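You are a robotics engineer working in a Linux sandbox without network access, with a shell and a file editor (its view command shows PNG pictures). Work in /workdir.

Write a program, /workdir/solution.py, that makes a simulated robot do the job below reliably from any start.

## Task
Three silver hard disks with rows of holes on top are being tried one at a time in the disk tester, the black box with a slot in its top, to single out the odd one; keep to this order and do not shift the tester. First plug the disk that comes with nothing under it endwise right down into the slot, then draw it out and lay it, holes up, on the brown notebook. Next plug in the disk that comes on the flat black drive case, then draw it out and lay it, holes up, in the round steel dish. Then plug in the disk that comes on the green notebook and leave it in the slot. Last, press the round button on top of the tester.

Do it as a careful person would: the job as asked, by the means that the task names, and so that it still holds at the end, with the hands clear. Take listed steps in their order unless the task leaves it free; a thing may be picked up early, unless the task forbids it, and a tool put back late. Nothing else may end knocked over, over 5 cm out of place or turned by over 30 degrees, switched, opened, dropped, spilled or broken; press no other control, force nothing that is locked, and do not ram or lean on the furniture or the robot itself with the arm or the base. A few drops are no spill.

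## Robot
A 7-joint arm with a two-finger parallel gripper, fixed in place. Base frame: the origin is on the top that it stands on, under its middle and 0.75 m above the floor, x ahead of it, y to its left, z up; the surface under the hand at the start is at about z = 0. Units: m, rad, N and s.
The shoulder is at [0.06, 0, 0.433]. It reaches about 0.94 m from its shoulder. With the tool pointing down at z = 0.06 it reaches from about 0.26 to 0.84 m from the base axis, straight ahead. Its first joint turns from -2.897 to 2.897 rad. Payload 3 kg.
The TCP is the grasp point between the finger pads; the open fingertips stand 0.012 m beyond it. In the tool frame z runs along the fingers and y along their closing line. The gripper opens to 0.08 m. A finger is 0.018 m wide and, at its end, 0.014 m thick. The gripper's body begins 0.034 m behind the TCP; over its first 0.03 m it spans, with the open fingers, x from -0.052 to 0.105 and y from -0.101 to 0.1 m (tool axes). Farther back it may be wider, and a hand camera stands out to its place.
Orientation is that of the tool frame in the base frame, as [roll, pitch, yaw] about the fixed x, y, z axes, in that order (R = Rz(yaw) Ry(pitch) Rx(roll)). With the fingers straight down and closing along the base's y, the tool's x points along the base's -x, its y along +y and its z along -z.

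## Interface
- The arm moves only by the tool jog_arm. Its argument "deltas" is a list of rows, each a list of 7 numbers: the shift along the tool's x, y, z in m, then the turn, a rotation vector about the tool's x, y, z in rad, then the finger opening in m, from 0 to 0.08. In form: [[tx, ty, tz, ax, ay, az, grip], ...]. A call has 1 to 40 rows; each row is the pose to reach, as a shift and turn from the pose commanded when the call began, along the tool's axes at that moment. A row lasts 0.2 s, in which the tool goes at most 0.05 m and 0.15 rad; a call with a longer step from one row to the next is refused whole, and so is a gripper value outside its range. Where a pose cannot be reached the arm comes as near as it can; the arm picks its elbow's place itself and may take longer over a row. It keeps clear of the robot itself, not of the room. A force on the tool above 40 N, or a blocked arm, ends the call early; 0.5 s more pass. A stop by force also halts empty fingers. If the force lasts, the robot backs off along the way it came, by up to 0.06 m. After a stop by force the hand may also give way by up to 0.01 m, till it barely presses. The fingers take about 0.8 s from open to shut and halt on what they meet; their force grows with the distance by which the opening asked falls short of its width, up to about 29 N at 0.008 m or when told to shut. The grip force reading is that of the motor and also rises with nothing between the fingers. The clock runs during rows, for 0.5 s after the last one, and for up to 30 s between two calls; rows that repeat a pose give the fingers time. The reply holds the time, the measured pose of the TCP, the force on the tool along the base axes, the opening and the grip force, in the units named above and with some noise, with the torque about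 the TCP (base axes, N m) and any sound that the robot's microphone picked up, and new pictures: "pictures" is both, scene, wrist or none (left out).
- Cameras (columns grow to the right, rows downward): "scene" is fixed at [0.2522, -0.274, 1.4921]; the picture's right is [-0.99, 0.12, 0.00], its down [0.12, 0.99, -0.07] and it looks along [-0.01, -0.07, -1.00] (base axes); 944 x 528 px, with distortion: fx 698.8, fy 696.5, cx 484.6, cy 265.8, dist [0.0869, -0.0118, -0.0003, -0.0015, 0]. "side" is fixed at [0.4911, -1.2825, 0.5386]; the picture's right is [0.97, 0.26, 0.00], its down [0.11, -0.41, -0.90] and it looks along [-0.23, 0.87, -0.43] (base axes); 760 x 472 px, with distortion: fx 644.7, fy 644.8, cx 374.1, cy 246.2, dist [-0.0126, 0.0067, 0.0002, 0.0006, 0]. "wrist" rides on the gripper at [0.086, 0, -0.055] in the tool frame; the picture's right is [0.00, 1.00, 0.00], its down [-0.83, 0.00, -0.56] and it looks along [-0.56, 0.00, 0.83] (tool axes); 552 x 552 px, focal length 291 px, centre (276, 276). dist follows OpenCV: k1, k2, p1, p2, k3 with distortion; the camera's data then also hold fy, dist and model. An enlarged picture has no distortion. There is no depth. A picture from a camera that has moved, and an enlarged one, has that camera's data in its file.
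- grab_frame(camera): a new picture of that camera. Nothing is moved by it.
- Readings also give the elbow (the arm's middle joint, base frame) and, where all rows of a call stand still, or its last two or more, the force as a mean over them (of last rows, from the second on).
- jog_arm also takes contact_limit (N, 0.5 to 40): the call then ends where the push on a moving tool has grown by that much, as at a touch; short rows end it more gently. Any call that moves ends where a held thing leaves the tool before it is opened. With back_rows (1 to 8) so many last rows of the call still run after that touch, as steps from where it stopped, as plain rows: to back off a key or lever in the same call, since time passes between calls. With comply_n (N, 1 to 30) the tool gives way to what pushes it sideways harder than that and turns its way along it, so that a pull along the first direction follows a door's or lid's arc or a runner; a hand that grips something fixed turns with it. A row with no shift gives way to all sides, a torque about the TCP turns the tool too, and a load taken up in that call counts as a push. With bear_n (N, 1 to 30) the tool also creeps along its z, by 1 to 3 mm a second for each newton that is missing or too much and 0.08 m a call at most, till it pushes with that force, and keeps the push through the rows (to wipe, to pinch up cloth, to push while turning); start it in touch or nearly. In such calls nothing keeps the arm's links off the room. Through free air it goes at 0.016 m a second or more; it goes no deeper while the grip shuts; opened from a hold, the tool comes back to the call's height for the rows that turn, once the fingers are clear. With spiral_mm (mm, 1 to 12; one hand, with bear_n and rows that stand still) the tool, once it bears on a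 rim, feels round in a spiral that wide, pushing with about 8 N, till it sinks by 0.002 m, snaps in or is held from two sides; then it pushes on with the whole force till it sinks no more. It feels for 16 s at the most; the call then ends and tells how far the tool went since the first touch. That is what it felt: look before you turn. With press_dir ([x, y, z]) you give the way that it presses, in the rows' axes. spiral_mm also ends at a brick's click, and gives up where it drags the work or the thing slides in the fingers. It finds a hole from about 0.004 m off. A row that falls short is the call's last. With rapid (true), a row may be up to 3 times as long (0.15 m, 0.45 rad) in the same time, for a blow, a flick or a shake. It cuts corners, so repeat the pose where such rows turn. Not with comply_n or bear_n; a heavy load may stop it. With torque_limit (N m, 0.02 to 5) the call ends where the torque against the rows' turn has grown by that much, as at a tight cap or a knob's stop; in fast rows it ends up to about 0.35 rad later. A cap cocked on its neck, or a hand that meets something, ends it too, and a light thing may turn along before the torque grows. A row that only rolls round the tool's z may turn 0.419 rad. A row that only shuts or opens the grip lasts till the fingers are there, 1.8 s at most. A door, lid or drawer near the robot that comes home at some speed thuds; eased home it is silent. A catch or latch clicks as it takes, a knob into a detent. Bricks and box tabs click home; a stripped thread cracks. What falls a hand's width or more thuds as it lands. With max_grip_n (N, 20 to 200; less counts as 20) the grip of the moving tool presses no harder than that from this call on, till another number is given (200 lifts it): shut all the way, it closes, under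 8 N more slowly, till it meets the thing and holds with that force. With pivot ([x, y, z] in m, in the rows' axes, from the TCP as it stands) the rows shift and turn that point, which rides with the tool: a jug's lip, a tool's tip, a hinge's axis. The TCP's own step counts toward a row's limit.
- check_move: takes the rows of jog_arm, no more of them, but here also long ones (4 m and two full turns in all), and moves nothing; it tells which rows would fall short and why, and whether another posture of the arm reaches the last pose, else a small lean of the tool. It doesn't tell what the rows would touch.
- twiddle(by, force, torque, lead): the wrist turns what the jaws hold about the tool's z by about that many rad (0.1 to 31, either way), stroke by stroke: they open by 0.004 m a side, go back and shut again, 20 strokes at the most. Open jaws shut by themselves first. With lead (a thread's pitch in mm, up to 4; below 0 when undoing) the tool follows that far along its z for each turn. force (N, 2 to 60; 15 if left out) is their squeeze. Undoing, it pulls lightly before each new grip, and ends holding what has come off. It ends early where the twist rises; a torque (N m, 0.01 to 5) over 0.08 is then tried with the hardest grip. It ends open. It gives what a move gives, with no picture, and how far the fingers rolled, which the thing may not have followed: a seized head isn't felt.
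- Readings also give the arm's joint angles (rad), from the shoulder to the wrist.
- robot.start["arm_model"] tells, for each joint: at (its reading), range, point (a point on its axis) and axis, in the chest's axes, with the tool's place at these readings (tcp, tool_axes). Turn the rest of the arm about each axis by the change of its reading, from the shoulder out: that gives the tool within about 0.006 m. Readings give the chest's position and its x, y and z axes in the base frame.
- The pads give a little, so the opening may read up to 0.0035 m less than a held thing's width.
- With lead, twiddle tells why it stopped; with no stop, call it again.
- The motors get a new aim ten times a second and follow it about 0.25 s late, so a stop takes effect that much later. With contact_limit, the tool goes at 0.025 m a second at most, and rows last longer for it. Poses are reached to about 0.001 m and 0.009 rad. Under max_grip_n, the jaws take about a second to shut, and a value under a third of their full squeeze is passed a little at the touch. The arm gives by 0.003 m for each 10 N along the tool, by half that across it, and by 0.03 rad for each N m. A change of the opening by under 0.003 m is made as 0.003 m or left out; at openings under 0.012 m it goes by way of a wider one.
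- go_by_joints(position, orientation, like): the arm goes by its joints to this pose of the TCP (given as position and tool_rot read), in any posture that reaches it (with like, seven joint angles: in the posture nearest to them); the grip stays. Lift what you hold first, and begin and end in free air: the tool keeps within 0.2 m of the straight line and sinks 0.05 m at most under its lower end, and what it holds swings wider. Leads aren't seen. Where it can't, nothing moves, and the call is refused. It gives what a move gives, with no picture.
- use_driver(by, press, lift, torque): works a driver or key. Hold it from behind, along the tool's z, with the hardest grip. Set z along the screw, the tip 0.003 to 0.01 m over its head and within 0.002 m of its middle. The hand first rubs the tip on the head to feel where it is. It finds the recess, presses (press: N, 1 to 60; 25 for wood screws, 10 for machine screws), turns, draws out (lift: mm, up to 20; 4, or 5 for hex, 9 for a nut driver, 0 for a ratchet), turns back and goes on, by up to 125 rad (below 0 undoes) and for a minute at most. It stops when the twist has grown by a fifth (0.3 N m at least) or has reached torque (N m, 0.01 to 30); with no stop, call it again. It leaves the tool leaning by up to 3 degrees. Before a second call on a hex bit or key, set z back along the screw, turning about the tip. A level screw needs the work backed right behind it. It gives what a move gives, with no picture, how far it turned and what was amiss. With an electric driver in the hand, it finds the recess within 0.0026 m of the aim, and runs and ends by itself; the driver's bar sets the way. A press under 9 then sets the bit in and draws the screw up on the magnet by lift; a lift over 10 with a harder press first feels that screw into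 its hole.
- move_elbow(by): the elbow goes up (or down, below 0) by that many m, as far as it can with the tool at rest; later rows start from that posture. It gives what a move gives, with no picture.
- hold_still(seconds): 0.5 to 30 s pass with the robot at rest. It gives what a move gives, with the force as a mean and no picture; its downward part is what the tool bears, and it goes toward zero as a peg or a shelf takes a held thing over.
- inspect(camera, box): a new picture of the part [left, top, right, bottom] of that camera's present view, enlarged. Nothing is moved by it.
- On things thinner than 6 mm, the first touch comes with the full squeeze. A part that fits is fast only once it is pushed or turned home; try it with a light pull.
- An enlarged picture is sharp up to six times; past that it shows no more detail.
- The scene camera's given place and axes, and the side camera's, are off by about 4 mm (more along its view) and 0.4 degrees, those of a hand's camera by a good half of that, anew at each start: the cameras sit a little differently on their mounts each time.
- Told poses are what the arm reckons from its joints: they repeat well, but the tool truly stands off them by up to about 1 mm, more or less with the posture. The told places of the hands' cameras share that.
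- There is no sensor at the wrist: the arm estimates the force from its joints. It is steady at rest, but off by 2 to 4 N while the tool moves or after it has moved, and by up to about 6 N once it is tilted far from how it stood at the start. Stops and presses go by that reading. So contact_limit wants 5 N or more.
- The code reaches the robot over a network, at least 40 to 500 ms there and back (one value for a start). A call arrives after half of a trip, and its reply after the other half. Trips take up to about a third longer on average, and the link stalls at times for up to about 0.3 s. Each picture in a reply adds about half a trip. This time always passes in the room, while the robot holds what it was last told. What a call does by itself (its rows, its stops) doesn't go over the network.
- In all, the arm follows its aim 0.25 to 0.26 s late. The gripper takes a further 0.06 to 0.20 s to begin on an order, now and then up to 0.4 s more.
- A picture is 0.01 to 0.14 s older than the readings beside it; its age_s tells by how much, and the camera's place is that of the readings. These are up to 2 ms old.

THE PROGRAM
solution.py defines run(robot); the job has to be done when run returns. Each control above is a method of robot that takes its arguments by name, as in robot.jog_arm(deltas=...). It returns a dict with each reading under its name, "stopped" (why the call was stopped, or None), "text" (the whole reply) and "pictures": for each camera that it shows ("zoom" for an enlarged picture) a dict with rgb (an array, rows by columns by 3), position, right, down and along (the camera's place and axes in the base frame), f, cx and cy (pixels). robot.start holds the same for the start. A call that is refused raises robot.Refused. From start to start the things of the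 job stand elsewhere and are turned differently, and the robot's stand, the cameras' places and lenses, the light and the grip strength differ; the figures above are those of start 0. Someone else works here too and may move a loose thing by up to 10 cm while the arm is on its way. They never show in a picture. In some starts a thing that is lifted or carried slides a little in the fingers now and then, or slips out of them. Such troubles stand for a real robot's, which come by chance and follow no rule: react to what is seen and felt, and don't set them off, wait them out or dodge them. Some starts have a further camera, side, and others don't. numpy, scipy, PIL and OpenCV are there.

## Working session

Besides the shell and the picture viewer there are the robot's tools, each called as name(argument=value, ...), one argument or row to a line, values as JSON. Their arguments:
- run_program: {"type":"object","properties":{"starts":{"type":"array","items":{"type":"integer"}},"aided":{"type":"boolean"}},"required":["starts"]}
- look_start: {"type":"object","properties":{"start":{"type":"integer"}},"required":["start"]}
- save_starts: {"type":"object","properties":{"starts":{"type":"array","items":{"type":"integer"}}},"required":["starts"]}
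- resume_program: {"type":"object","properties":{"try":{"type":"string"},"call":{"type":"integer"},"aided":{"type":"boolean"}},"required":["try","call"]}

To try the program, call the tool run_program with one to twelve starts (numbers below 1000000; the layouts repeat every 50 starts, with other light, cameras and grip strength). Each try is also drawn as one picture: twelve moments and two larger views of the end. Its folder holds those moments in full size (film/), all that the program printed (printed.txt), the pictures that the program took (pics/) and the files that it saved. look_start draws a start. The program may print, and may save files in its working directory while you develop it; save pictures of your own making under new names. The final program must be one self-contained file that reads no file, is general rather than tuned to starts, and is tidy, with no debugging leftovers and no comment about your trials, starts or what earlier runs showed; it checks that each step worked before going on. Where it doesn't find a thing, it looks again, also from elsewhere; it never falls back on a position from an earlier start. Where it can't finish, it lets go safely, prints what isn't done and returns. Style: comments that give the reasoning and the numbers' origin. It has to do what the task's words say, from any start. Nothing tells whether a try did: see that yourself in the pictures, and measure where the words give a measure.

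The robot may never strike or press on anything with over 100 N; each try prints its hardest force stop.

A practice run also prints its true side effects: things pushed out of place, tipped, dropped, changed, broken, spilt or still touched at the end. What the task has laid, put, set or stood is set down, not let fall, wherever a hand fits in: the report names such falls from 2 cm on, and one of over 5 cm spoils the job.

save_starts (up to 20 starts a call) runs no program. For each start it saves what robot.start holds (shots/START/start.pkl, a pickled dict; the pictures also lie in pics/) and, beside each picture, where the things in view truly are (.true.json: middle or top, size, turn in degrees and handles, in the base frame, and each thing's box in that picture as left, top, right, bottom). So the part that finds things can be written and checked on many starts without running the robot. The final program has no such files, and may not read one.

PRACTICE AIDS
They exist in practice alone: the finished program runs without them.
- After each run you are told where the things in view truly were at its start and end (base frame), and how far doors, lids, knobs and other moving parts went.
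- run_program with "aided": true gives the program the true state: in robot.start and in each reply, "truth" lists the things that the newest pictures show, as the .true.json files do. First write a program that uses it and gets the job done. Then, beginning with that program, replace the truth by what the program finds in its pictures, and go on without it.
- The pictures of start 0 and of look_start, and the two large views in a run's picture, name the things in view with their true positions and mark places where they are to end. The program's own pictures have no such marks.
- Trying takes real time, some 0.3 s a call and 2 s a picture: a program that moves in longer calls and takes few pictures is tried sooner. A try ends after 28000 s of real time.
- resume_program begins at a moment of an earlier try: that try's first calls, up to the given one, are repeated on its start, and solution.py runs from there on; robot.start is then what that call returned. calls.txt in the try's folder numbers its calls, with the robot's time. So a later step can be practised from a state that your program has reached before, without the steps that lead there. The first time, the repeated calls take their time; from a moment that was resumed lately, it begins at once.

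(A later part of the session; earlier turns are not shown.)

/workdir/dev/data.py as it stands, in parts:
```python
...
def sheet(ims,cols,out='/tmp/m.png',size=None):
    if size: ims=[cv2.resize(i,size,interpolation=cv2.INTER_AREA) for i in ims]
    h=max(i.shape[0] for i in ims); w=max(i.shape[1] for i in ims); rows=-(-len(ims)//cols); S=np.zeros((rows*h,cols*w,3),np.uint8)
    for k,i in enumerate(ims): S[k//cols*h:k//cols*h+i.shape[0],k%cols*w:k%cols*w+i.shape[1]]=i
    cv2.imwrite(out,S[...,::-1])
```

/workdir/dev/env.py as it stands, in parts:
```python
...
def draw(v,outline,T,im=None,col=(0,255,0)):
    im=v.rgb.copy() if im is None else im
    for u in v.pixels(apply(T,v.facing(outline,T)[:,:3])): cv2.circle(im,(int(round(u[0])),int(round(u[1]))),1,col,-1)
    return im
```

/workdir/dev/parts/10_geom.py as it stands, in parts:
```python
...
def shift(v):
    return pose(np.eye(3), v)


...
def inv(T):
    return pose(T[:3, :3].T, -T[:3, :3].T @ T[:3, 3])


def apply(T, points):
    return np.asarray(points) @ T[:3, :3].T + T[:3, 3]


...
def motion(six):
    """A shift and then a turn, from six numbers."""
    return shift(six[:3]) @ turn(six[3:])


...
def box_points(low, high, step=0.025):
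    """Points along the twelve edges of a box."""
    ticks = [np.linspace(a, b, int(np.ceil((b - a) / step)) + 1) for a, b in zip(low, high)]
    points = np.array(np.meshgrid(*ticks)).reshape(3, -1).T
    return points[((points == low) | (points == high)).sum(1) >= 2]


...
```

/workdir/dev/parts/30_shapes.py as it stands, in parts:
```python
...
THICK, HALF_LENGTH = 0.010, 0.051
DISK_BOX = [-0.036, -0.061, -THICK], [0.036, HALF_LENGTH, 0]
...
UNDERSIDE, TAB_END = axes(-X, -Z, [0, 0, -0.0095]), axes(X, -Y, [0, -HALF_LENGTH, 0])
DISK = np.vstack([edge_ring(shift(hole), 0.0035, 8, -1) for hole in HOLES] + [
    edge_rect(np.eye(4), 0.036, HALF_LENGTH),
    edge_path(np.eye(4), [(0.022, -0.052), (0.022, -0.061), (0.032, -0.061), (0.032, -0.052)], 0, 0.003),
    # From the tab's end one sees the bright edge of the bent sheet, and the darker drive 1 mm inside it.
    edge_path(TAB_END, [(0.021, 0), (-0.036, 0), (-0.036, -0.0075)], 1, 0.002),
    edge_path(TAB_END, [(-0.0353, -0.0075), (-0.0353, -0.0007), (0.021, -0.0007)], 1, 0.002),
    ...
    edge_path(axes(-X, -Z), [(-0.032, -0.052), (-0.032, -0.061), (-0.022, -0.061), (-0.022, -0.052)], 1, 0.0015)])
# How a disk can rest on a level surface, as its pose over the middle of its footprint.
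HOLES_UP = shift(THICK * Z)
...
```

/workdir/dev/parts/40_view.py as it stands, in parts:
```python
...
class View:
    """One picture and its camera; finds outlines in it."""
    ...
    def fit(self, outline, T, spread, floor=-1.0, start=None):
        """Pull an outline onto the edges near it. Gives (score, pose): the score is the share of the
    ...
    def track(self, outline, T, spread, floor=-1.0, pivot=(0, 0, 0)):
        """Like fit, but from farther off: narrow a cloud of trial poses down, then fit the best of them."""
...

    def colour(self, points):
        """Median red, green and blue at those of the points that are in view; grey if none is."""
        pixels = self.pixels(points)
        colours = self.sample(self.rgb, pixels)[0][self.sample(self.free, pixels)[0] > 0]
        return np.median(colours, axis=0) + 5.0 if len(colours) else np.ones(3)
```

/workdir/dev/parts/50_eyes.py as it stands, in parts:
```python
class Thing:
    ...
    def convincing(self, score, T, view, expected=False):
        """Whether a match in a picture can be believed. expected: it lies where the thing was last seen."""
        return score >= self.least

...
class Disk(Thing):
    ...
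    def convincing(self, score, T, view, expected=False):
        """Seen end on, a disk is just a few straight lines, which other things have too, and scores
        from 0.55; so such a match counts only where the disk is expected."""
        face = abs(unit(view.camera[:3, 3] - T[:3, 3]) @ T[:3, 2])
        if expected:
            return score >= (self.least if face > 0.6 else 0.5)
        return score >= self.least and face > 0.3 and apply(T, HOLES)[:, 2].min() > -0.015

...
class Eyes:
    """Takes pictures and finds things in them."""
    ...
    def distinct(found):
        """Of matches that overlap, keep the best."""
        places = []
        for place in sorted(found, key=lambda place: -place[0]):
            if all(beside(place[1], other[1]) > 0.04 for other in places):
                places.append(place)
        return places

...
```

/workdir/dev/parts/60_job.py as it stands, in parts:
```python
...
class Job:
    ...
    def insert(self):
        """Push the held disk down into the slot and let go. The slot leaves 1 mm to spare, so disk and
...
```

```bash
cd /workdir; cat dev/hook.py dev/stress.py dev/rep.sh dev/pics.py dev/sub.py dev/env.py; cat dev/mock.py; ls runs
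```

```text
# ======== development hook
import time, pickle, traceback
np.set_printoptions(precision=1, suppress=True, linewidth=200)
_L = open('log.txt', 'w'); _S = dict(n=0, t=0, truth=None, depth=0, pic=0)
def _log(*a):
    print(f"[{_S['n']:3d} {_S['t']:5.0f}]", ' ' * _S['depth'], *a, file=_L, flush=True)
_NAMES = {'Disk': 'spare disk', 'Tester': 'disk tester bay', 'Notebook': 'brown notebook', 'Dish': 'steel parts dish'}
def _err(thing, T):
    ts = [t for t in _S['truth'] or [] if t['name'] == _NAMES[type(thing).__name__]]
    if not ts: return ''
    c = apply(T, {'Disk': [0, -0.005, -0.005], 'Tester': [0, 0, 0.02], 'Notebook': [0, 0, 0.004], 'Dish': [0, 0, 0.021]}[type(thing).__name__])
    t = min(ts, key=lambda t: np.linalg.norm(t.get('centre', t.get('top')) - c)); e = (c - t.get('centre', t.get('top'))) * 1000
    return f"err {e}" + (f" tilt {np.degrees(np.arccos(np.clip(T[2,2],-1,1))):.1f}/{t['tilt']}" if 'tilt' in t and isinstance(thing, Disk) else '') + (' <<<' if np.abs(e).max() > 4.5 else '')
_call = Arm.call
def _c(self, control, **k):
    _S['n'] += 1
    inner = self.robot
    class P:
        Refused = inner.Refused
        def __getattr__(s, name):
            def f(**kk):
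                r = getattr(inner, name)(**kk); _S['t'] = r.get('t') or _S['t']
                if r.get('pictures'): _S['pic'] += 1
                if r.get('truth') and r.get('pictures'): _S['truth'] = r['truth']
                h = [l for l in r['text'].splitlines() if l.startswith('heard')]
                if h or (r.get('stopped') and 'as much as was asked' not in r['stopped']): _log('>>', name, r.get('stopped'), h)
                if name == 'go_by_joints' and self.holding and _S.get('job') and _S['job'].bench is not None: _S.setdefault('way', []).append(apply(inv(_S['job'].bench), r['position']))
                return r
            return f
    self.robot = P()
    try: return _call(self, control, **k)
    finally: self.robot = inner
Arm.call = _c
def _wrap(cls, name, after=None, quiet=False):
    f = getattr(cls, name)
    def g(self, *a, **k):
        if not quiet: _log(name, *[x.name for x in a if isinstance(x, Thing)]); _S['depth'] += 1
        try:
            r = f(self, *a, **k)
            if after: after(self, r, *a, **k)
            return r
        except Trouble as e:
            if not getattr(e, 'told', 0): e.told = 1; _log('TROUBLE in', name, ':', e, 'pic', _S['pic'], 'scores', np.round(_S.get('sc', [])[-4:], 2).tolist())
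            raise
        finally:
            if not quiet: _S['depth'] -= 1
    setattr(cls, name, g)
def _b(j, T): return (apply(inv(j.bench), T[:3, 3]) if j.bench is not None else T[:3, 3]) * 1000
_wrap(View, 'track', lambda v, r, *a, **k: _S.setdefault('sc', []).append(r[0]), True)
def _sc():
    s = _S.get('sc', []); _S['sc'] = []; return f'{s[0]:.2f}' + (f' max {max(s):.2f} n{len(s)}' if len(s) > 1 else '') if s else ''
def _look(j, v):
    if j.held:
        g = min((FLAT_GRIP, END_GRIP, BACK_GRIP), key=lambda g: apart(g, inv(j.in_hand))[1]); e = twist(j.in_hand @ g)
        _log('look pic', _S['pic'], _sc(), 'in hand', e[:3] * 1000, np.degrees(e[3:]), _err(j.held, j.held.pose))
_wrap(Job, 'look', _look, True)
_wrap(Job, 'sight', lambda j, r, t, v: _log('sight', t.name, 'pic', _S['pic'], _sc(), f'moved {r*1000:.1f}', 'at', _b(j, t.pose), _err(t, t.pose)), True)
_wrap(Arm, 'wipe', lambda a, r, w, f: _log('wipe', w * 1000, a.push), True)
_wrap(Eyes, 'search', lambda e, r, t, v, cam, *a, **k: _log('search', t.name, cam, 'pic', _S['pic'], np.round(_S.pop('sc', []), 2).tolist()[-14:], '->', [(round(float(s), 2), (T[:3, 3] * 1000).round().tolist(), _err(t, T)) for s, T, _ in r]), True)
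_wrap(Eyes, 'calibrate', lambda e, r, s: _log('mount', len(s), twist(e.mount)[:3] * 1000, np.round(np.degrees(twist(e.mount)[3:]), 2).tolist()), True)
_wrap(Arm, 'lower', lambda a, r, h, *x, **k: _log('lower', r, f'left {(a.tool[2,3]-h[2,3])*1000:.1f} F {a.push}'), True)
_wrap(Arm, 'bear', lambda a, r, f, free: _log('bear', f'z {a.tool[2,3]*1000:.1f} F {a.push} free {free} click {a.clicked}'), True)
def _tr(j, r, poses, *b):
    w = np.array(_S.pop('way', [[0, 0, 0]])) * 1000
    _log('travel', _b(j, j.arm.tool), 'q', j.arm.joints, f'gap {j.planner.clearance(j.arm.joints, j.room())[0]*1000:.0f}', f'carry Ymin {w[:,1].min():.0f} Xmax {w[:,0].max():.0f} zmax {w[:,2].max():.0f}' if j.held else '')
_wrap(Job, 'travel', _tr, True)
_wrap(Job, 'proud', lambda j, r, d: _log(f'proud {r*1000:.1f}'), True)
_wrap(Job, 'choose_grip', lambda j, r, *a: _log('grip', [i for i, g in enumerate([FLAT_GRIP, END_GRIP, BACK_GRIP] + ODD_GRIPS) if g is r]), True)
for _n in 'survey calibrate register drag plug lay pick put_aside set_down insert press push_button recover find park'.split(): _wrap(Job, _n)
_wrap(Job, 'lies_on', lambda j, r, d, t: _log('lies_on', r, f'{beside(d.pose,t.pose)*1000:.1f} z {(d.pose[2,3]-THICK-t.seat)*1000:.1f} lean {np.degrees(lean(d.pose,HOLES_UP)):.1f}'), True)
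_init = Job.__init__
def _i(self, robot):
    _init(self, robot); _S['job'] = self
Job.__init__ = _i


# ======== stress test: let the disk go at random moments
_R = np.random.default_rng(int(time.time())); _S['fuse'] = None
_call2 = Arm.call
def _c2(self, control, **k):
    if not self.holding: _S['fuse'] = None
    elif control in ('jog_arm', 'go_by_joints'):
        if _S['fuse'] is None:
            end = apart(inv(_S['job'].in_hand), END_GRIP)[1] < 0.5
            _S['fuse'] = int(_R.integers(1, 11 if end else 9)) if _R.random() < (P_END if end else P_FLAT) else 999
        _S['fuse'] -= 1
        if _S['fuse'] == 0:
            if control == 'jog_arm': k['deltas'] = k['deltas'][:1 + int(_R.integers(len(k['deltas'])))]
            _call2(self, control, **k); self.holding = False
            _call2(self, 'jog_arm', deltas=[[0.0] * 6 + [0.076]] * 2); _call2(self, 'jog_arm', deltas=[[0.0] * 6 + [0.076]] * 2)
            _log('INJECT at', _b(_S['job'], self.tool), control)
            raise Dropped('injected')
    return _call2(self, control, **k)
Arm.call = _c2
P_END, P_FLAT = 0.6, 0.25
def run(robot):
    job = Job(robot); d = job.disks[0]
    steps = [(job.survey,), (job.calibrate,), (job.register,)] + [(job.plug, d), (job.lay, d, job.notebook), (job.plug, d), (job.lay, d, job.dish)]
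    for n, s in enumerate(steps):
        if not job.persist(*s): print('FAILED at step', n); break
    job.stand_clear()
#!/bin/bash
# rep.sh run-prefix : short report
cd /workdir; for d in runs/$1_start*; do echo "== $d"; grep -a -E "INJECT|wipe|TROUBLE|<<<|passed its limit|blocked|thud|proud [2-9]|lies_on False [0-9]?[0-9]\.|grip \[([2-9]|[0-9][0-9])|moved ([0-9]{2,})" $d/log.txt | grep -a -v -E "search.*(scene|side) pic.*err \[[^]]*\][^<]*<<<" | sed -E 's/ +/ /g; s/; the commanded pose.*one//; s/the (first|second|third) disk/\1/g' | cut -c1-${2:-130} | head -${3:-25}; done
import sys; sys.path.insert(0,'/workdir/dev'); from data import *
import json
def files(run): return [f for f in sorted(glob.glob(f'/workdir/runs/{run}/pics/*.png')) if not f.split('/')[-1].startswith('000')]
def pic(run,n):
    f=files(run)[n-1]; p=json.load(open(f[:-4]+'.json')); p['rgb']=cv2.imread(f)[...,::-1].copy(); p['file']=f; return p
if __name__=='__main__':
    ims=[]
    for a in sys.argv[2:]:
        r,ns=a.split(':')
        for n in ns.split(','):
            im=cv2.resize(pic(r,int(n))['rgb'],(420,420),interpolation=cv2.INTER_AREA); cv2.putText(im,f'{r[-7:]}:{n}',(3,14),0,.5,(255,255,0)); ims.append(im)
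    sheet(ims,int(sys.argv[1]))
def sub(p,pairs):
    p='/workdir/dev/parts/'+p; s=open(p).read()
    for a,b in pairs:
        if isinstance(a,tuple): a=s[s.index(a[0]):s.index(a[1],s.index(a[0]))]
        assert s.count(a)==1,(s.count(a),a)
        s=s.replace(a,b)
    open(p,'w').write(s)
import sys,glob,time; sys.path.insert(0,'/workdir/dev'); from data import *; import util
for _f in sorted(glob.glob('/workdir/dev/parts/[0-8]*.py')): exec(compile(open(_f).read(),_f,'exec'))
np.set_printoptions(precision=2,suppress=True,linewidth=170)
def err(A,B):
    E=inv(A)@B; return np.concatenate([E[:3,3]*1000,np.degrees(rotvec(E))])
def draw(v,outline,T,im=None,col=(0,255,0)):
    im=v.rgb.copy() if im is None else im
    for u in v.pixels(apply(T,v.facing(outline,T)[:,:3])): cv2.circle(im,(int(round(u[0])),int(round(u[1]))),1,col,-1)
    return im
"""Kinematic stand-in for the robot with ideal perception: tests the job's logic and planning."""
import sys,os,glob; sys.path.insert(0,'/workdir/dev'); import util
os.makedirs('/tmp/mock',exist_ok=True); os.chdir('/tmp/mock')
for _f in sorted(glob.glob('/workdir/dev/parts/[0-8]*.py')): exec(compile(open(_f).read(),_f,'exec'))
CAM=axes(Y,[-0.56,0,0.83],[0.086,0,-0.055]); CORN=box_points([-.036,-.051,-.01],[.036,.051,0],1)
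class World:
    class Refused(Exception): pass
    def __init__(s,n,seed=0,move=None,drop=None):
        s.rng=np.random.default_rng(seed); s.start=util.start(n); s.k=Planner(s.start); s.q=np.array(s.start['joint angles']); s.o=0.08; s.t=0; s.held=None; s.F=0; s.drop=drop; s.nheld=0
        s.T=pose(Rotation.from_euler('xyz',s.start['tool_rot']).as_matrix(),s.start['position'])
        o,ex,ey=util.bench(n); s.B=axes(ex,Z,o); tr=util.truth(n); g=lambda nm:[t for t in tr if t['name']==nm]
        s.disks=[s.B@shift([x,-0.48,z]) for x,z in ((-.1,.01),(.05,.026),(.22,.017))]; s.tester=s.B.copy()
        s.nb=level(*g('brown notebook')[0]['centre'][:2],0,np.radians(g('brown notebook')[0]['yaw'])) if g('brown notebook') else s.B@level(-.19,-.33,0,1)
        s.dish=level(*g('steel parts dish')[0]['centre'][:2],0,0) if g('steel parts dish') else s.B@level(.2,0,0,0)
        s.sup=[D.copy() for D in s.disks]; s.mingap=1; s.move=move; s.events=[]
    def ground(s,p):
        P=shift(p)
        if beside(P,s.tester)<0.012: return 0.02
        if beside(P,s.dish)<0.03: return 0.022
        if beside(P,s.nb)<0.04: return 0.008
        for D in s.sup:
            if beside(P,D)<0.04: return D[2,3]-.01
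        return 0
    def reply(s,stopped=None,text=''):
        s.t+=1.5
        return {'t':s.t,'position':s.T[:3,3].copy(),'tool_rot':Rotation.from_matrix(s.T[:3,:3]).as_euler('xyz'),'joint angles':s.q,'force':[0,0,s.F],'opening':s.o,'stopped':stopped,'text':text}
    def goto(s,T,like):
        Q,ok=s.k.inverse(T,like)
        if not ok[0]: return False
        s.q=Q[0]; s.T=T; gs=[s.k.clearance(s.q,[b])[0] for b in STAND+[(s.B,*b) for b in FURNITURE]]; s.mingap=min(s.mingap,*gs)
        if min(gs)<0.006: _log('TIGHT',np.argmin(gs),round(min(gs)*1000),apply(inv(s.B),T[:3,3])*1000,s.q)
        if s.held is not None: s.disks[s.held]=T@s.H
        return True
    def dropped(s):
        if s.held is None or s.drop is None: return False
        s.nheld+=1
        if s.nheld!=s.drop: return False
        while True:
            c=s.disks[s.held][:3,3]+s.rng.normal(0,0.04,3); P=shift(c); b=apply(inv(s.B),c)
            if all(beside(P,D)>.13 for i,D in enumerate(s.disks) if i!=s.held) and beside(P,s.tester)>.11 and beside(P,s.dish)>.13 and b[1]>-.6: break
            s.disks[s.held][:2,3]+=s.rng.normal(0,0.01,2)
        up=s.rng.random()<.5; s.disks[s.held]=level(*c[:2],s.ground(c),s.rng.uniform(0,6.28))@(HOLES_UP if up else HOLES_DOWN); s.events.append(f'drop{s.held} {b[:2].round(2)} up={up}'); s.held=None; s.o=0; return True
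    def jog_arm(s,deltas,contact_limit=None,**k):
        T0=s.T; g=deltas[-1][6]; text=''
        for row in deltas:
            T=T0@motion(np.array(row[:6])); dz=T[2,3]-s.T[2,3]; under=-1
            if s.held is not None: D=T@s.H; under=s.ground(D[:3,3])-apply(D,CORN)[:,2].min()
            elif s.o<0.01:
                tip=apply(T,[-0.009,0,0.012])
                if np.linalg.norm((tip-apply(s.tester,BUTTON))[:2])<.008: under=0.056-tip[2]
            if under>0 and dz<-1e-5:
                s.goto(raised(T,under),s.q)
                if contact_limit: s.F=4; return s.reply('as much as was asked')
                s.F+=8; return s.reply(text='heard: click' if s.held is None and s.F>12 else '')
            if s.F>7 and 0<dz<.004: s.F-=8; return s.reply()
            if abs(dz)>1e-5: s.F=0
            if not s.goto(T,s.q): return s.reply('fell short')
        if g>0.07: s.held=None; s.o=0.08
        elif s.o>0.079:
            s.o=0
            for i,D in enumerate(s.disks):
                if box_gap(s.T[:3,3],D,*DISK_BOX)<0.012: s.held=i; s.H=inv(s.T)@D; s.o=0.0715
        return s.reply()
    def go_by_joints(s,position,orientation,like):
        q0=s.q
        if not s.goto(pose(Rotation.from_euler('xyz',orientation).as_matrix(),position),like): raise s.Refused('unreachable')
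        if s.move and s.held is None or s.move in('nb','dish','tester'):
            P={'nb':s.nb,'dish':s.dish,'tester':s.tester,'d0':s.disks[0],'d1':s.disks[1],'d2':s.disks[2]}[s.move]
            if beside(s.T,P)<0.15 and s.T[2,3]<.25:
                for _ in range(200):
                    a=s.rng.uniform(0,6.28); N=shift(s.rng.uniform(.05,.1)*np.array([np.cos(a),np.sin(a),0]))@P@turn(s.rng.normal(0,.2)*Z); b=apply(inv(s.B),N[:3,3])
                    if all(beside(N,O)>.14 for O in [s.nb,s.dish,s.tester,*s.disks] if O is not P) and -.58<b[1]<.04 and b[0]<.27 and np.hypot(*N[:2,3])>.27:
                        if s.move[0]=='d' and s.move!='dish': N[2,3]=0.01+s.ground(N[:3,3])
                        P[:]=N; s.events.append(f'move {s.move} {b[:2].round(2)}'); break
                s.move=None
        return s.reply('the held thing left the tool' if s.dropped() else None)
class Fake:
    def __init__(v,w,cam): v.w=w; v.cam=cam; v.camera=v.told=w.T@CAM if cam=='wrist' else axes(X,-Z,[.3,-.2,1.3])
    def poses(v,o):
        Ps=v.w.disks if o is DISK else [v.w.tester if o is TESTER else v.w.nb if o is NOTEBOOK else v.w.dish]
        return [P.copy() for P in Ps if v.cam!='wrist' or (lambda c:max(abs(c[:2]))<.85*c[2])(apply(inv(v.camera),P[:3,3]))]
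    def track(v,o,T,*a):
        for P in v.poses(o):
            if apart(P,T)[0]<.015 and (o is DISH or apart(P,T)[1]<.3): return 0.9,P
        return 0.2,T
    fit=track
    def ahead(v): return View.ahead(v)
    def hide(v,*a): pass
    def colour(v,p): return np.array([0,50.*(beside(shift(p.mean(0)),v.w.sup[2])<.02),0])
Eyes.view=lambda e,camera='wrist':Fake(W,camera)
Eyes.search=lambda e,t,v,cam,mid,half,taken=(),count=1:[(0.9,P,v) for P in v.poses(t.outline) if t.convincing(.9,P,v) and np.abs(P[:2,3]-mid[:2]).max()<half and all(beside(P,O)>.04 for O in taken)][:count]
exec(open('/workdir/dev/hook.py').read())
import io,contextlib
def one(n,**k):
    global W
    W=World(n,**k); t0=time.time(); out=io.StringIO(); _log('=====',n,k); _S['n']=0
    with contextlib.redirect_stdout(out): run(W)
    print(n,k,W.events,f'calls {_S["n"]} gap {W.mingap*1000:.0f} {time.time()-t0:.0f}s',out.getvalue().replace('\n',' ').replace('Trouble: ','')[:330],flush=True)
if __name__=='__main__':
    mode=sys.argv[1]; _L=open(f'/tmp/mock/{mode}{sys.argv[2]}.txt','w')
    for n in range(int(sys.argv[2]),int(sys.argv[3])):
        r=np.random.default_rng(n)
        one(n%30,**({} if mode=='plain' else dict(seed=n,drop=int(r.integers(1,50))) if mode=='drop' else dict(seed=n,move=str(r.choice(['nb','dish','d0','d1','d2','tester'])))))
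003_start6
004_start6
005_start6
006_start6
007_start6
008_start6
009_start6
010_start6
011_start6
012_start6
013_start6
014_start6
015_start6
016_start6
017_start0
017_start1
017_start2
017_start3
017_start4
017_start5
018_start0
019_start0
020_start0
021_start1
021_start3
021_start4
022_start2
022_start4
022_start5
022_start6
022_start7
022_start8
023_start2
023_start6
023_start7
023_start8
024_start6
```

View /workdir/start0/pics/000_scene.png

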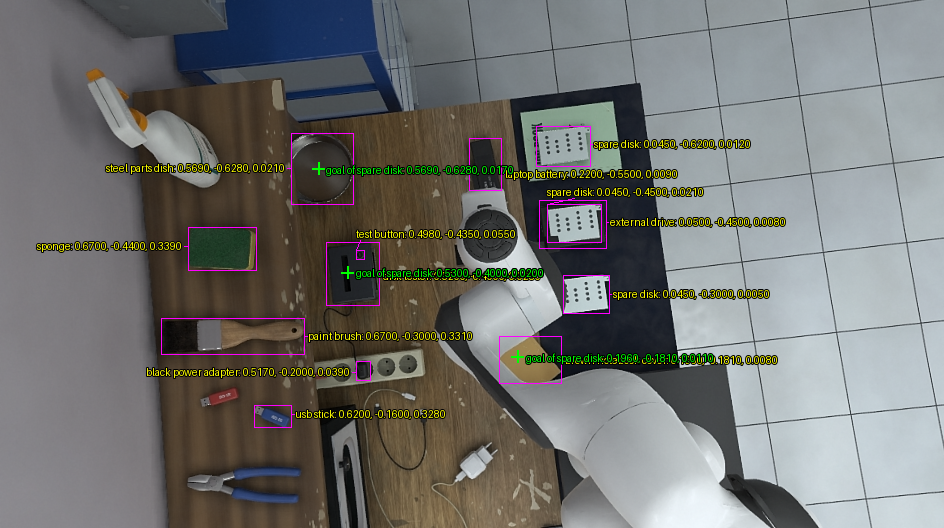

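```bash
cd /workdir; cat dev/data.py dev/util.py; for r in runs/02[0-3]*; do echo $r $(ls $r/pics/*.png | wc -l); done; ls runs/023_start6; dev/rep.sh 023 150 30
```

```text
import pickle,glob,cv2,numpy as np
def load(f):
    d=pickle.load(open(f,'rb')); p=d['pic']
    if p['rgb'].ndim<3 or p['rgb'].shape[-1]!=3: p['rgb']=cv2.imdecode(p['rgb'],1)
    d['file']=f; return d
def find(run,tag): return sorted(glob.glob(f'/workdir/runs/{run}/*_{tag}.pkl'))
def sheet(ims,cols,out='/tmp/m.png',size=None):
    if size: ims=[cv2.resize(i,size,interpolation=cv2.INTER_AREA) for i in ims]
    h=max(i.shape[0] for i in ims); w=max(i.shape[1] for i in ims); rows=-(-len(ims)//cols); S=np.zeros((rows*h,cols*w,3),np.uint8)
    for k,i in enumerate(ims): S[k//cols*h:k//cols*h+i.shape[0],k%cols*w:k%cols*w+i.shape[1]]=i
    cv2.imwrite(out,S[...,::-1])
import numpy as np, pickle, json, glob, cv2
X,Y,Z=np.eye(3)
def truth(s):
    seen={}
    for f in glob.glob(f'/workdir/shots/{s}/pics/*.true.json'):
        for t in json.load(open(f))['things']:
            seen[(t['name'],tuple(t.get('centre',t.get('top'))))]=t
    return [seen[k] for k in sorted(seen)]
def start(s): return pickle.load(open(f'/workdir/shots/{s}/start.pkl','rb'))
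def bench(s):
    bay=[t for t in truth(s) if t['name']=='disk tester bay'][0]; a=np.radians(bay['yaw'])
    return np.array(bay['top'][:2]+[0.]),np.array([np.cos(a),np.sin(a),0]),np.array([-np.sin(a),np.cos(a),0])
def project(pic,P):
    d=np.atleast_2d(P)-pic['position']; c=d@np.array([pic['right'],pic['down'],pic['along']]).T
    x,y=c[:,0]/c[:,2],c[:,1]/c[:,2]
    if 'dist' in pic:
        k1,k2,p1,p2,k3=pic['dist']; r=np.minimum(x*x+y*y,2); g=1+k1*r+k2*r*r+k3*r**3
        x,y=x*g+2*p1*x*y+p2*(r+2*x*x),y*g+p1*(r+2*y*y)+2*p2*x*y
    return np.column_stack([pic['cx']+pic['f']*x,pic['cy']+pic.get('fy',pic['f'])*y])
def rect(pic,o,ex,ey,xr,yr,res):
    xs=np.arange(xr[0],xr[1],res); ys=np.arange(yr[1],yr[0],-res)
    G=np.array(o)+xs[None,:,None]*ex+ys[:,None,None]*ey
    uv=project(pic,G.reshape(-1,3)).reshape(len(ys),len(xs),2).astype(np.float32)
    return cv2.remap(pic['rgb'],uv[...,0]-.5,uv[...,1]-.5,cv2.INTER_CUBIC)[...,::-1].copy(),xs,ys
def grid(im,xs,ys,st=0.01):
    res=xs[1]-xs[0]
    for k in range(-100,100):
        v=k*st
        if xs[0]<=v<=xs[-1]:
            c=int(round((v-xs[0])/res)); im[:,c]=(im[:,c]*0.7+np.array([0,70,0] if k else [0,0,100])).clip(0,255)
            if k%2==0: cv2.putText(im,str(int(round(v*1000))),(c-8,12),0,0.35,(0,255,255))
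        if ys[-1]<=v<=ys[0]:
            c=int(round((ys[0]-v)/res)); im[c]=(im[c]*0.7+np.array([0,70,0] if k else [0,0,100])).clip(0,255)
            if k%2==0: cv2.putText(im,str(int(round(v*1000))),(0,c+4),0,0.35,(0,255,255))
    return im
runs/020_start0 84
runs/021_start1 121
runs/021_start3 92
runs/021_start4 79
runs/022_start2 88
runs/022_start4 91
runs/022_start5 94
runs/022_start6 95
runs/022_start7 91
runs/022_start8 88
runs/023_start2 87
runs/023_start6 105
runs/023_start7 85
runs/023_start8 121
calls.txt
film
film.png
log.txt
pics
printed.txt
solution.py
== runs/023_start2
[ 47 56] INJECT at [ -36. -506.6 167.1] go_by_joints
[ 47 56] TROUBLE in travel : injected pic 20 scores []
[ 50 59] TROUBLE in sight : first is not where it was pic 21 scores []
[120 153] INJECT at [ -97.4 -490.1 106.7] jog_arm
[120 153] TROUBLE in set_down : injected pic 40 scores []
[123 156] TROUBLE in sight : first is not where it was pic 41 scores []
[172 225] INJECT at [ -91.3 -476.9 144. ] go_by_joints
[172 225] TROUBLE in travel : injected pic 56 scores []
[175 228] sight first pic 57 moved 207.2 at [-132.1 -545. 11.2] err [-1.2 0.9 0. ] tilt 0.0/0
== runs/023_start6
[ 42 44] sight first pic 24 moved 63.0 at [ -89.1 -543.5 12.1] err [-0. 1.6 0.1] tilt 0.0/0
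[ 84 106] INJECT at [-191.3 -382.2 151. ] go_by_joints
[ 84 106] TROUBLE in travel : injected pic 34 scores []
[ 87 109] sight first pic 35 moved 181.0 at [-154.4 -354.7 7.5] err [-0.4 0.3 -0.4] tilt 172.4/172
[ 87 109] grip [2]
[109 140] INJECT at [ -90.6 -477.2 144.2] go_by_joints
[109 140] TROUBLE in travel : injected pic 39 scores []
[112 143] sight first pic 40 moved 66.4 at [-100.5 -491.3 53.2] err [-1.6 -1.8 -0. ] tilt 87.8/90
[153 198] INJECT at [ -0.1 -3.8 144.1] jog_arm
[153 198] TROUBLE in pick : injected pic 49 scores []
[155 199] sight first pic 50 0.80 moved 39.8 at [-2.9 5.5 72.8] err [ 0.2 0.3 -2.2] tilt 90.0/90
[172 221] INJECT at [ 18.7 -324.8 145.7] go_by_joints
[172 221] TROUBLE in travel : injected pic 54 scores []
[175 224] TROUBLE in sight : first is not where it was pic 55 scores []
[184 236] TROUBLE in travel : go_by_joints was refused: it found no way there; nothing moved pic 60 scores []
[186 237] TROUBLE in sight : first is not where it was pic 61 scores []
[192 237] TROUBLE in travel : go_by_joints was refused: it found no way there; nothing moved pic 66 scores []
[194 244] TROUBLE in sight : first is not where it was pic 67 scores []
[200 244] TROUBLE in travel : go_by_joints was refused: it found no way there; nothing moved pic 72 scores []
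[202 251] TROUBLE in sight : first is not where it was pic 73 scores []
[208 251] TROUBLE in travel : go_by_joints was refused: it found no way there; nothing moved pic 78 scores []
[210 258] TROUBLE in sight : first is not where it was pic 79 scores []
[216 258] TROUBLE in travel : go_by_joints was refused: it found no way there; nothing moved pic 84 scores []
[218 265] TROUBLE in sight : first is not where it was pic 85 scores []
[224 265] TROUBLE in travel : go_by_joints was refused: it found no way there; nothing moved pic 90 scores []
[226 272] TROUBLE in sight : first is not where it was pic 91 scores []
[232 272] TROUBLE in travel : go_by_joints was refused: it found no way there; nothing moved pic 96 scores []
[234 279] TROUBLE in sight : first is not where it was pic 97 scores []
[240 279] TROUBLE in travel : go_by_joints was refused: it found no way there; nothing moved pic 102 scores []
== runs/023_start7
[ 48 63] INJECT at [ -71.6 -429.7 134.4] go_by_joints
[ 48 63] TROUBLE in travel : injected pic 23 scores []
[ 51 66] sight first pic 24 moved 249.2 at [ -46.6 -425.8 3.6] err [-0.3 -1.1 1.6] tilt 180.0/180
[ 51 66] grip [15]
[ 60 78] TROUBLE in pick : something is in the way of the fingers at first pic 27 scores []
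[ 62 82] grip [19]
[ 72 94] TROUBLE in pick : something is in the way of the fingers at first pic 30 scores []
[ 74 97] grip [20]
[ 92 123] grip [2]
[137 195] INJECT at [ -0.2 -82.2 156.5] go_by_joints
[137 195] TROUBLE in travel : injected pic 46 scores []
[140 198] TROUBLE in sight : first is not where it was pic 47 scores []
[151 214] TROUBLE in travel : go_by_joints was refused: it found no way there; nothing moved pic 52 scores []
[153 216] TROUBLE in sight : first is not where it was pic 53 scores []
[159 216] TROUBLE in travel : go_by_joints was refused: it found no way there; nothing moved pic 58 scores []
[161 224] TROUBLE in sight : first is not where it was pic 59 scores []
[167 224] TROUBLE in travel : go_by_joints was refused: it found no way there; nothing moved pic 64 scores []
[169 233] TROUBLE in sight : first is not where it was pic 65 scores []
[175 233] TROUBLE in travel : go_by_joints was refused: it found no way there; nothing moved pic 70 scores []
[177 242] TROUBLE in sight : first is not where it was pic 71 scores []
[183 242] TROUBLE in travel : go_by_joints was refused: it found no way there; nothing moved pic 76 scores []
[185 251] TROUBLE in sight : first is not where it was pic 77 scores []
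[191 251] TROUBLE in travel : go_by_joints was refused: it found no way there; nothing moved pic 82 scores []
== runs/023_start8
[ 45 53] TROUBLE in travel : the disk slipped out of the fingers pic 20 scores []
[ 48 56] sight first pic 21 moved 232.6 at [ 25.5 -382.9 22.1] err [0.5 1.3 2.3] tilt 14.1/14
[ 48 56] grip [8]
[ 57 68] TROUBLE in pick : something is in the way of the fingers at first pic 24 scores []
[ 68 87] wipe [-26. 15. 0.] 7.8
[ 78 104] wipe [-15. 26. 0.] 7.8
[ 88 123] wipe [ 0. 30. 0.] 7.8
[ 92 127] sight first pic 27 moved 20.5 at [ -48.7 -363.2 12. ] err [ 1. -0.3 0. ] tilt 0.0/0
[ 92 127] grip [7]
[282 383] INJECT at [-100.9 -489.7 107.8] jog_arm
[282 383] TROUBLE in set_down : injected pic 76 scores []
[285 386] TROUBLE in sight : first is not where it was pic 77 scores []
[318 415] search first wrist pic 104 [0.76, 0.75, 0.45, 0.43, 0.52, 0.42, 0.37, 0.37, 0.36, 0.43, 0.76, 0.76, 0.47] -> [(0.76, [283.0, -212.0, 56.0], 
[335 448] INJECT at [ -94. -476.7 144.6] jog_arm
[335 448] TROUBLE in travel : injected pic 108 scores []
[338 451] sight first pic 109 moved 65.2 at [ -97.5 -481.8 53.6] err [-0.9 0.5 0.6] tilt 90.0/90
```

```bash
cd /workdir; ls runs/023_start6/pics | head -8; python3 dev/pics.py 4 023_start6:55,61 023_start7:47,53 023_start2:21,41 023_start8:77,104 023_start6:35,40 023_start7:24 023_start8:21
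```

```text
000_scene.json
000_scene.png
000_side.json
000_side.png
000_wrist.json
000_wrist.png
001_scene.json
001_scene.png
```

View /tmp/m.png

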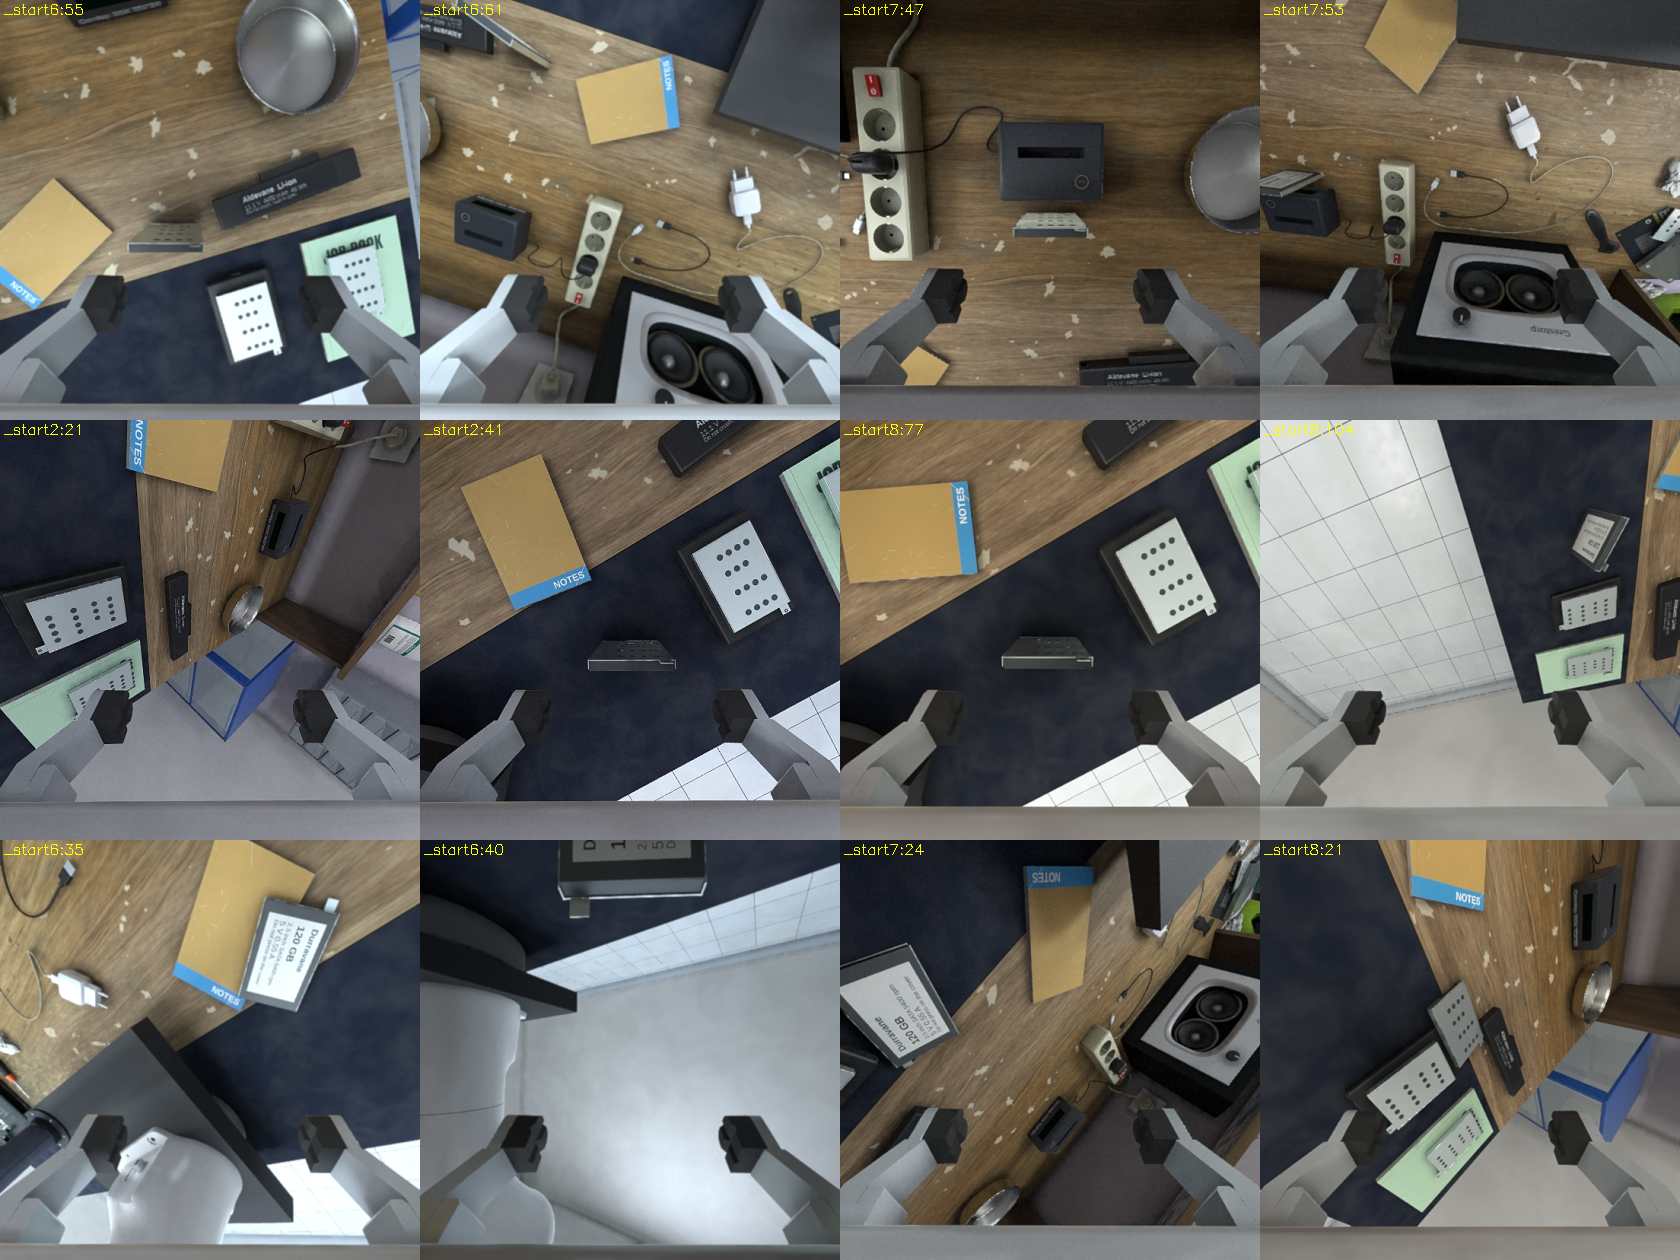

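```bash
cd /workdir; cat > /tmp/e.py <<'EOF'
import sys; sys.path.insert(0,'/workdir/dev'); from sub import sub
sub('30_shapes.py',[
("# How a disk can rest on a level surface","""# Rectangles that give a disk away however it leans, as (pose of the middle, half sides): the label,
# the whole face, and the one that the outer holes span.
PATCHES = [(UNDERSIDE, 0.0283, 0.0405), (np.eye(4), 0.036, HALF_LENGTH)]
DOTS = [(shift([0.0055, -0.003, 0]), 0.0165, 0.035)]
# How a disk can rest on a level surface""")])
sub('40_view.py',[
("    def colour(self, points):",'''    def quadrilaterals(self):
        """Corners of the four-sided patches that are brighter than their surround, and of four-sided
        groups of dark dots, each with the rectangles of a disk that it could be."""
        grey, found = cv2.GaussianBlur(self.light.mean(2), (0, 0), 0.6), []
        for threshold in np.arange(grey.min(), grey.max(), 0.08):
            contours, tree = cv2.findContours((grey > threshold).astype(np.uint8), cv2.RETR_CCOMP, cv2.CHAIN_APPROX_NONE)
            for k, contour in enumerate(contours):
                area = cv2.contourArea(contour)
                if area < 300 or tree[0, k, 3] >= 0:
                    continue
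                shapes = [(contour, PATCHES)] if area > 0.8 * cv2.contourArea(cv2.convexHull(contour)) else []
                dots = [contours[i] for i in np.flatnonzero(tree[0, :, 3] == k) if len(contours[i]) > 5]
                if 10 <= len(dots) <= 20:
                    size = np.median([len(dot) for dot in dots])
                    shapes.append((np.array([dot.mean(0) for dot in dots if 0.55 < len(dot) / size < 1.8]), DOTS))
                for points, rectangles in shapes:
                    hull = cv2.convexHull(points.astype(np.float32), clockwise=True)
                    corners = cv2.approxPolyDP(hull, 0.025 * cv2.arcLength(hull, True), True)[:, 0]
                    if len(corners) == 4 and all(np.linalg.norm(corners[:, None] - other, axis=2).min(1).max() > 3 for other, _ in found):
                        found.append((corners, rectangles))
        return found

    def leaning_disks(self):
        """Poses near the bench, in any attitude, in which a disk would show one of the quadrilaterals."""
        matrix = np.array([[self.focal[0], 0, self.centre[0]], [0, self.focal[1], self.centre[1]], [0, 0, 1]])
        poses = []
        for corners, rectangles in self.quadrilaterals():
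            for face, half_x, half_y in rectangles:
                model = np.array([[-1, -1, 0], [1, -1, 0], [1, 1, 0], [-1, 1, 0]]) * [half_x, half_y, 0]
                for first in range(4):
                    _, turns, places, misses = cv2.solvePnPGeneric(
                        model, np.roll(corners, first, 0), matrix, None, flags=cv2.SOLVEPNP_IPPE)
                    for rotation, place, miss in zip(turns, places, misses):
                        if miss < 0.5 + 0.02 * np.ptp(corners, axis=0).max():
                            T = self.camera @ motion(np.append(place, rotation)) @ inv(face)
                            if -0.03 < apply(T, box_points(*DISK_BOX, step=1))[:, 2].min() < 0.07:
                                poses.append(T)
        return poses

    def colour(self, points):''')])
EOF
python3 /tmp/e.py; cat > dev/t_quad.py <<'EOF'
exec(open('/workdir/dev/env.py').read()); from pics import pic, files
ims=[]; d=Disk('d')
for a in sys.argv[1:]:
    r,ns=a.split(':')
    for n in ns.split(','):
        p=pic(r,int(n)); v=View(p); t0=time.time(); Q=v.quadrilaterals(); t1=time.time(); P=v.leaning_disks(); t2=time.time()
        g=sorted([v.fit(DISK,T,[.005,.005,.01,.15,.15,.08]) for T in P],key=lambda x:-x[0]); t3=time.time()
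        res=Eyes.distinct([(s,T) for s,T in g if s>0.3])[:4]
        res=[v.track(DISK,T,d.spread) for s,T in res]
        print(r,n,len(Q),len(P),f'{t1-t0:.2f} {t2-t1:.2f} {t3-t2:.2f}',[(round(float(s),2),round(float(np.degrees(np.arccos(T[2,2])))),d.convincing(s,T,v)) for s,T in res])
        im=v.rgb.copy()
        for c,k in Q: cv2.polylines(im,[c.round().astype(np.int32)],True,(255,0,0) if k is PATCHES else (0,128,255),1)
        for s,T in res:
            if d.convincing(s,T,v): draw(v,DISK,T,im)
        ims.append(im)
sheet(ims,4,size=(420,420))
EOF
python3 dev/t_quad.py 023_start6:55,61 023_start7:47,53 023_start2:21,41 023_start8:77,104 023_start6:35,40 023_start7:24 023_start8:21
```

```text
023_start6 55 16 21 0.04 0.05 0.16 [(0.79, 0, np.True_), (0.4, 120, np.False_)]
023_start6 61 18 9 0.03 0.05 0.06 [(0.47, 138, np.False_), (0.4, 34, np.False_), (0.51, 135, np.False_)]
023_start7 47 15 10 0.08 0.09 0.09 [(0.52, 169, np.False_), (0.5, 11, np.False_), (0.42, 23, np.False_)]
023_start7 53 10 4 0.06 0.08 0.03 [(0.35, 99, np.False_)]
023_start2 21 30 9 0.06 0.09 0.06 [(0.97, 0, np.True_), (0.4, 19, np.False_)]
023_start2 41 22 21 0.06 0.09 0.13 [(0.98, 1, np.True_), (0.51, 131, np.False_), (0.48, 7, np.False_)]
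023_start8 77 24 23 0.04 0.08 0.16 [(0.89, 1, np.True_), (0.4, 135, np.False_)]
023_start8 104 32 67 0.06 0.12 0.54 [(0.85, 1, np.True_), (0.77, 90, np.True_), (0.5, 158, np.False_), (0.48, 150, np.False_)]
023_start6 35 12 8 0.03 0.04 0.05 [(0.86, 172, np.True_)]
023_start6 40 23 0 0.04 0.05 0.00 []
023_start7 24 17 8 0.07 0.10 0.06 [(0.83, 179, np.True_), (0.55, 43, np.False_), (0.39, 74, np.False_)]
023_start8 21 31 22 0.06 0.11 0.19 [(0.9, 14, np.True_), (0.88, 0, np.True_), (0.61, 179, np.False_), (0.56, 170, np.False_)]
```

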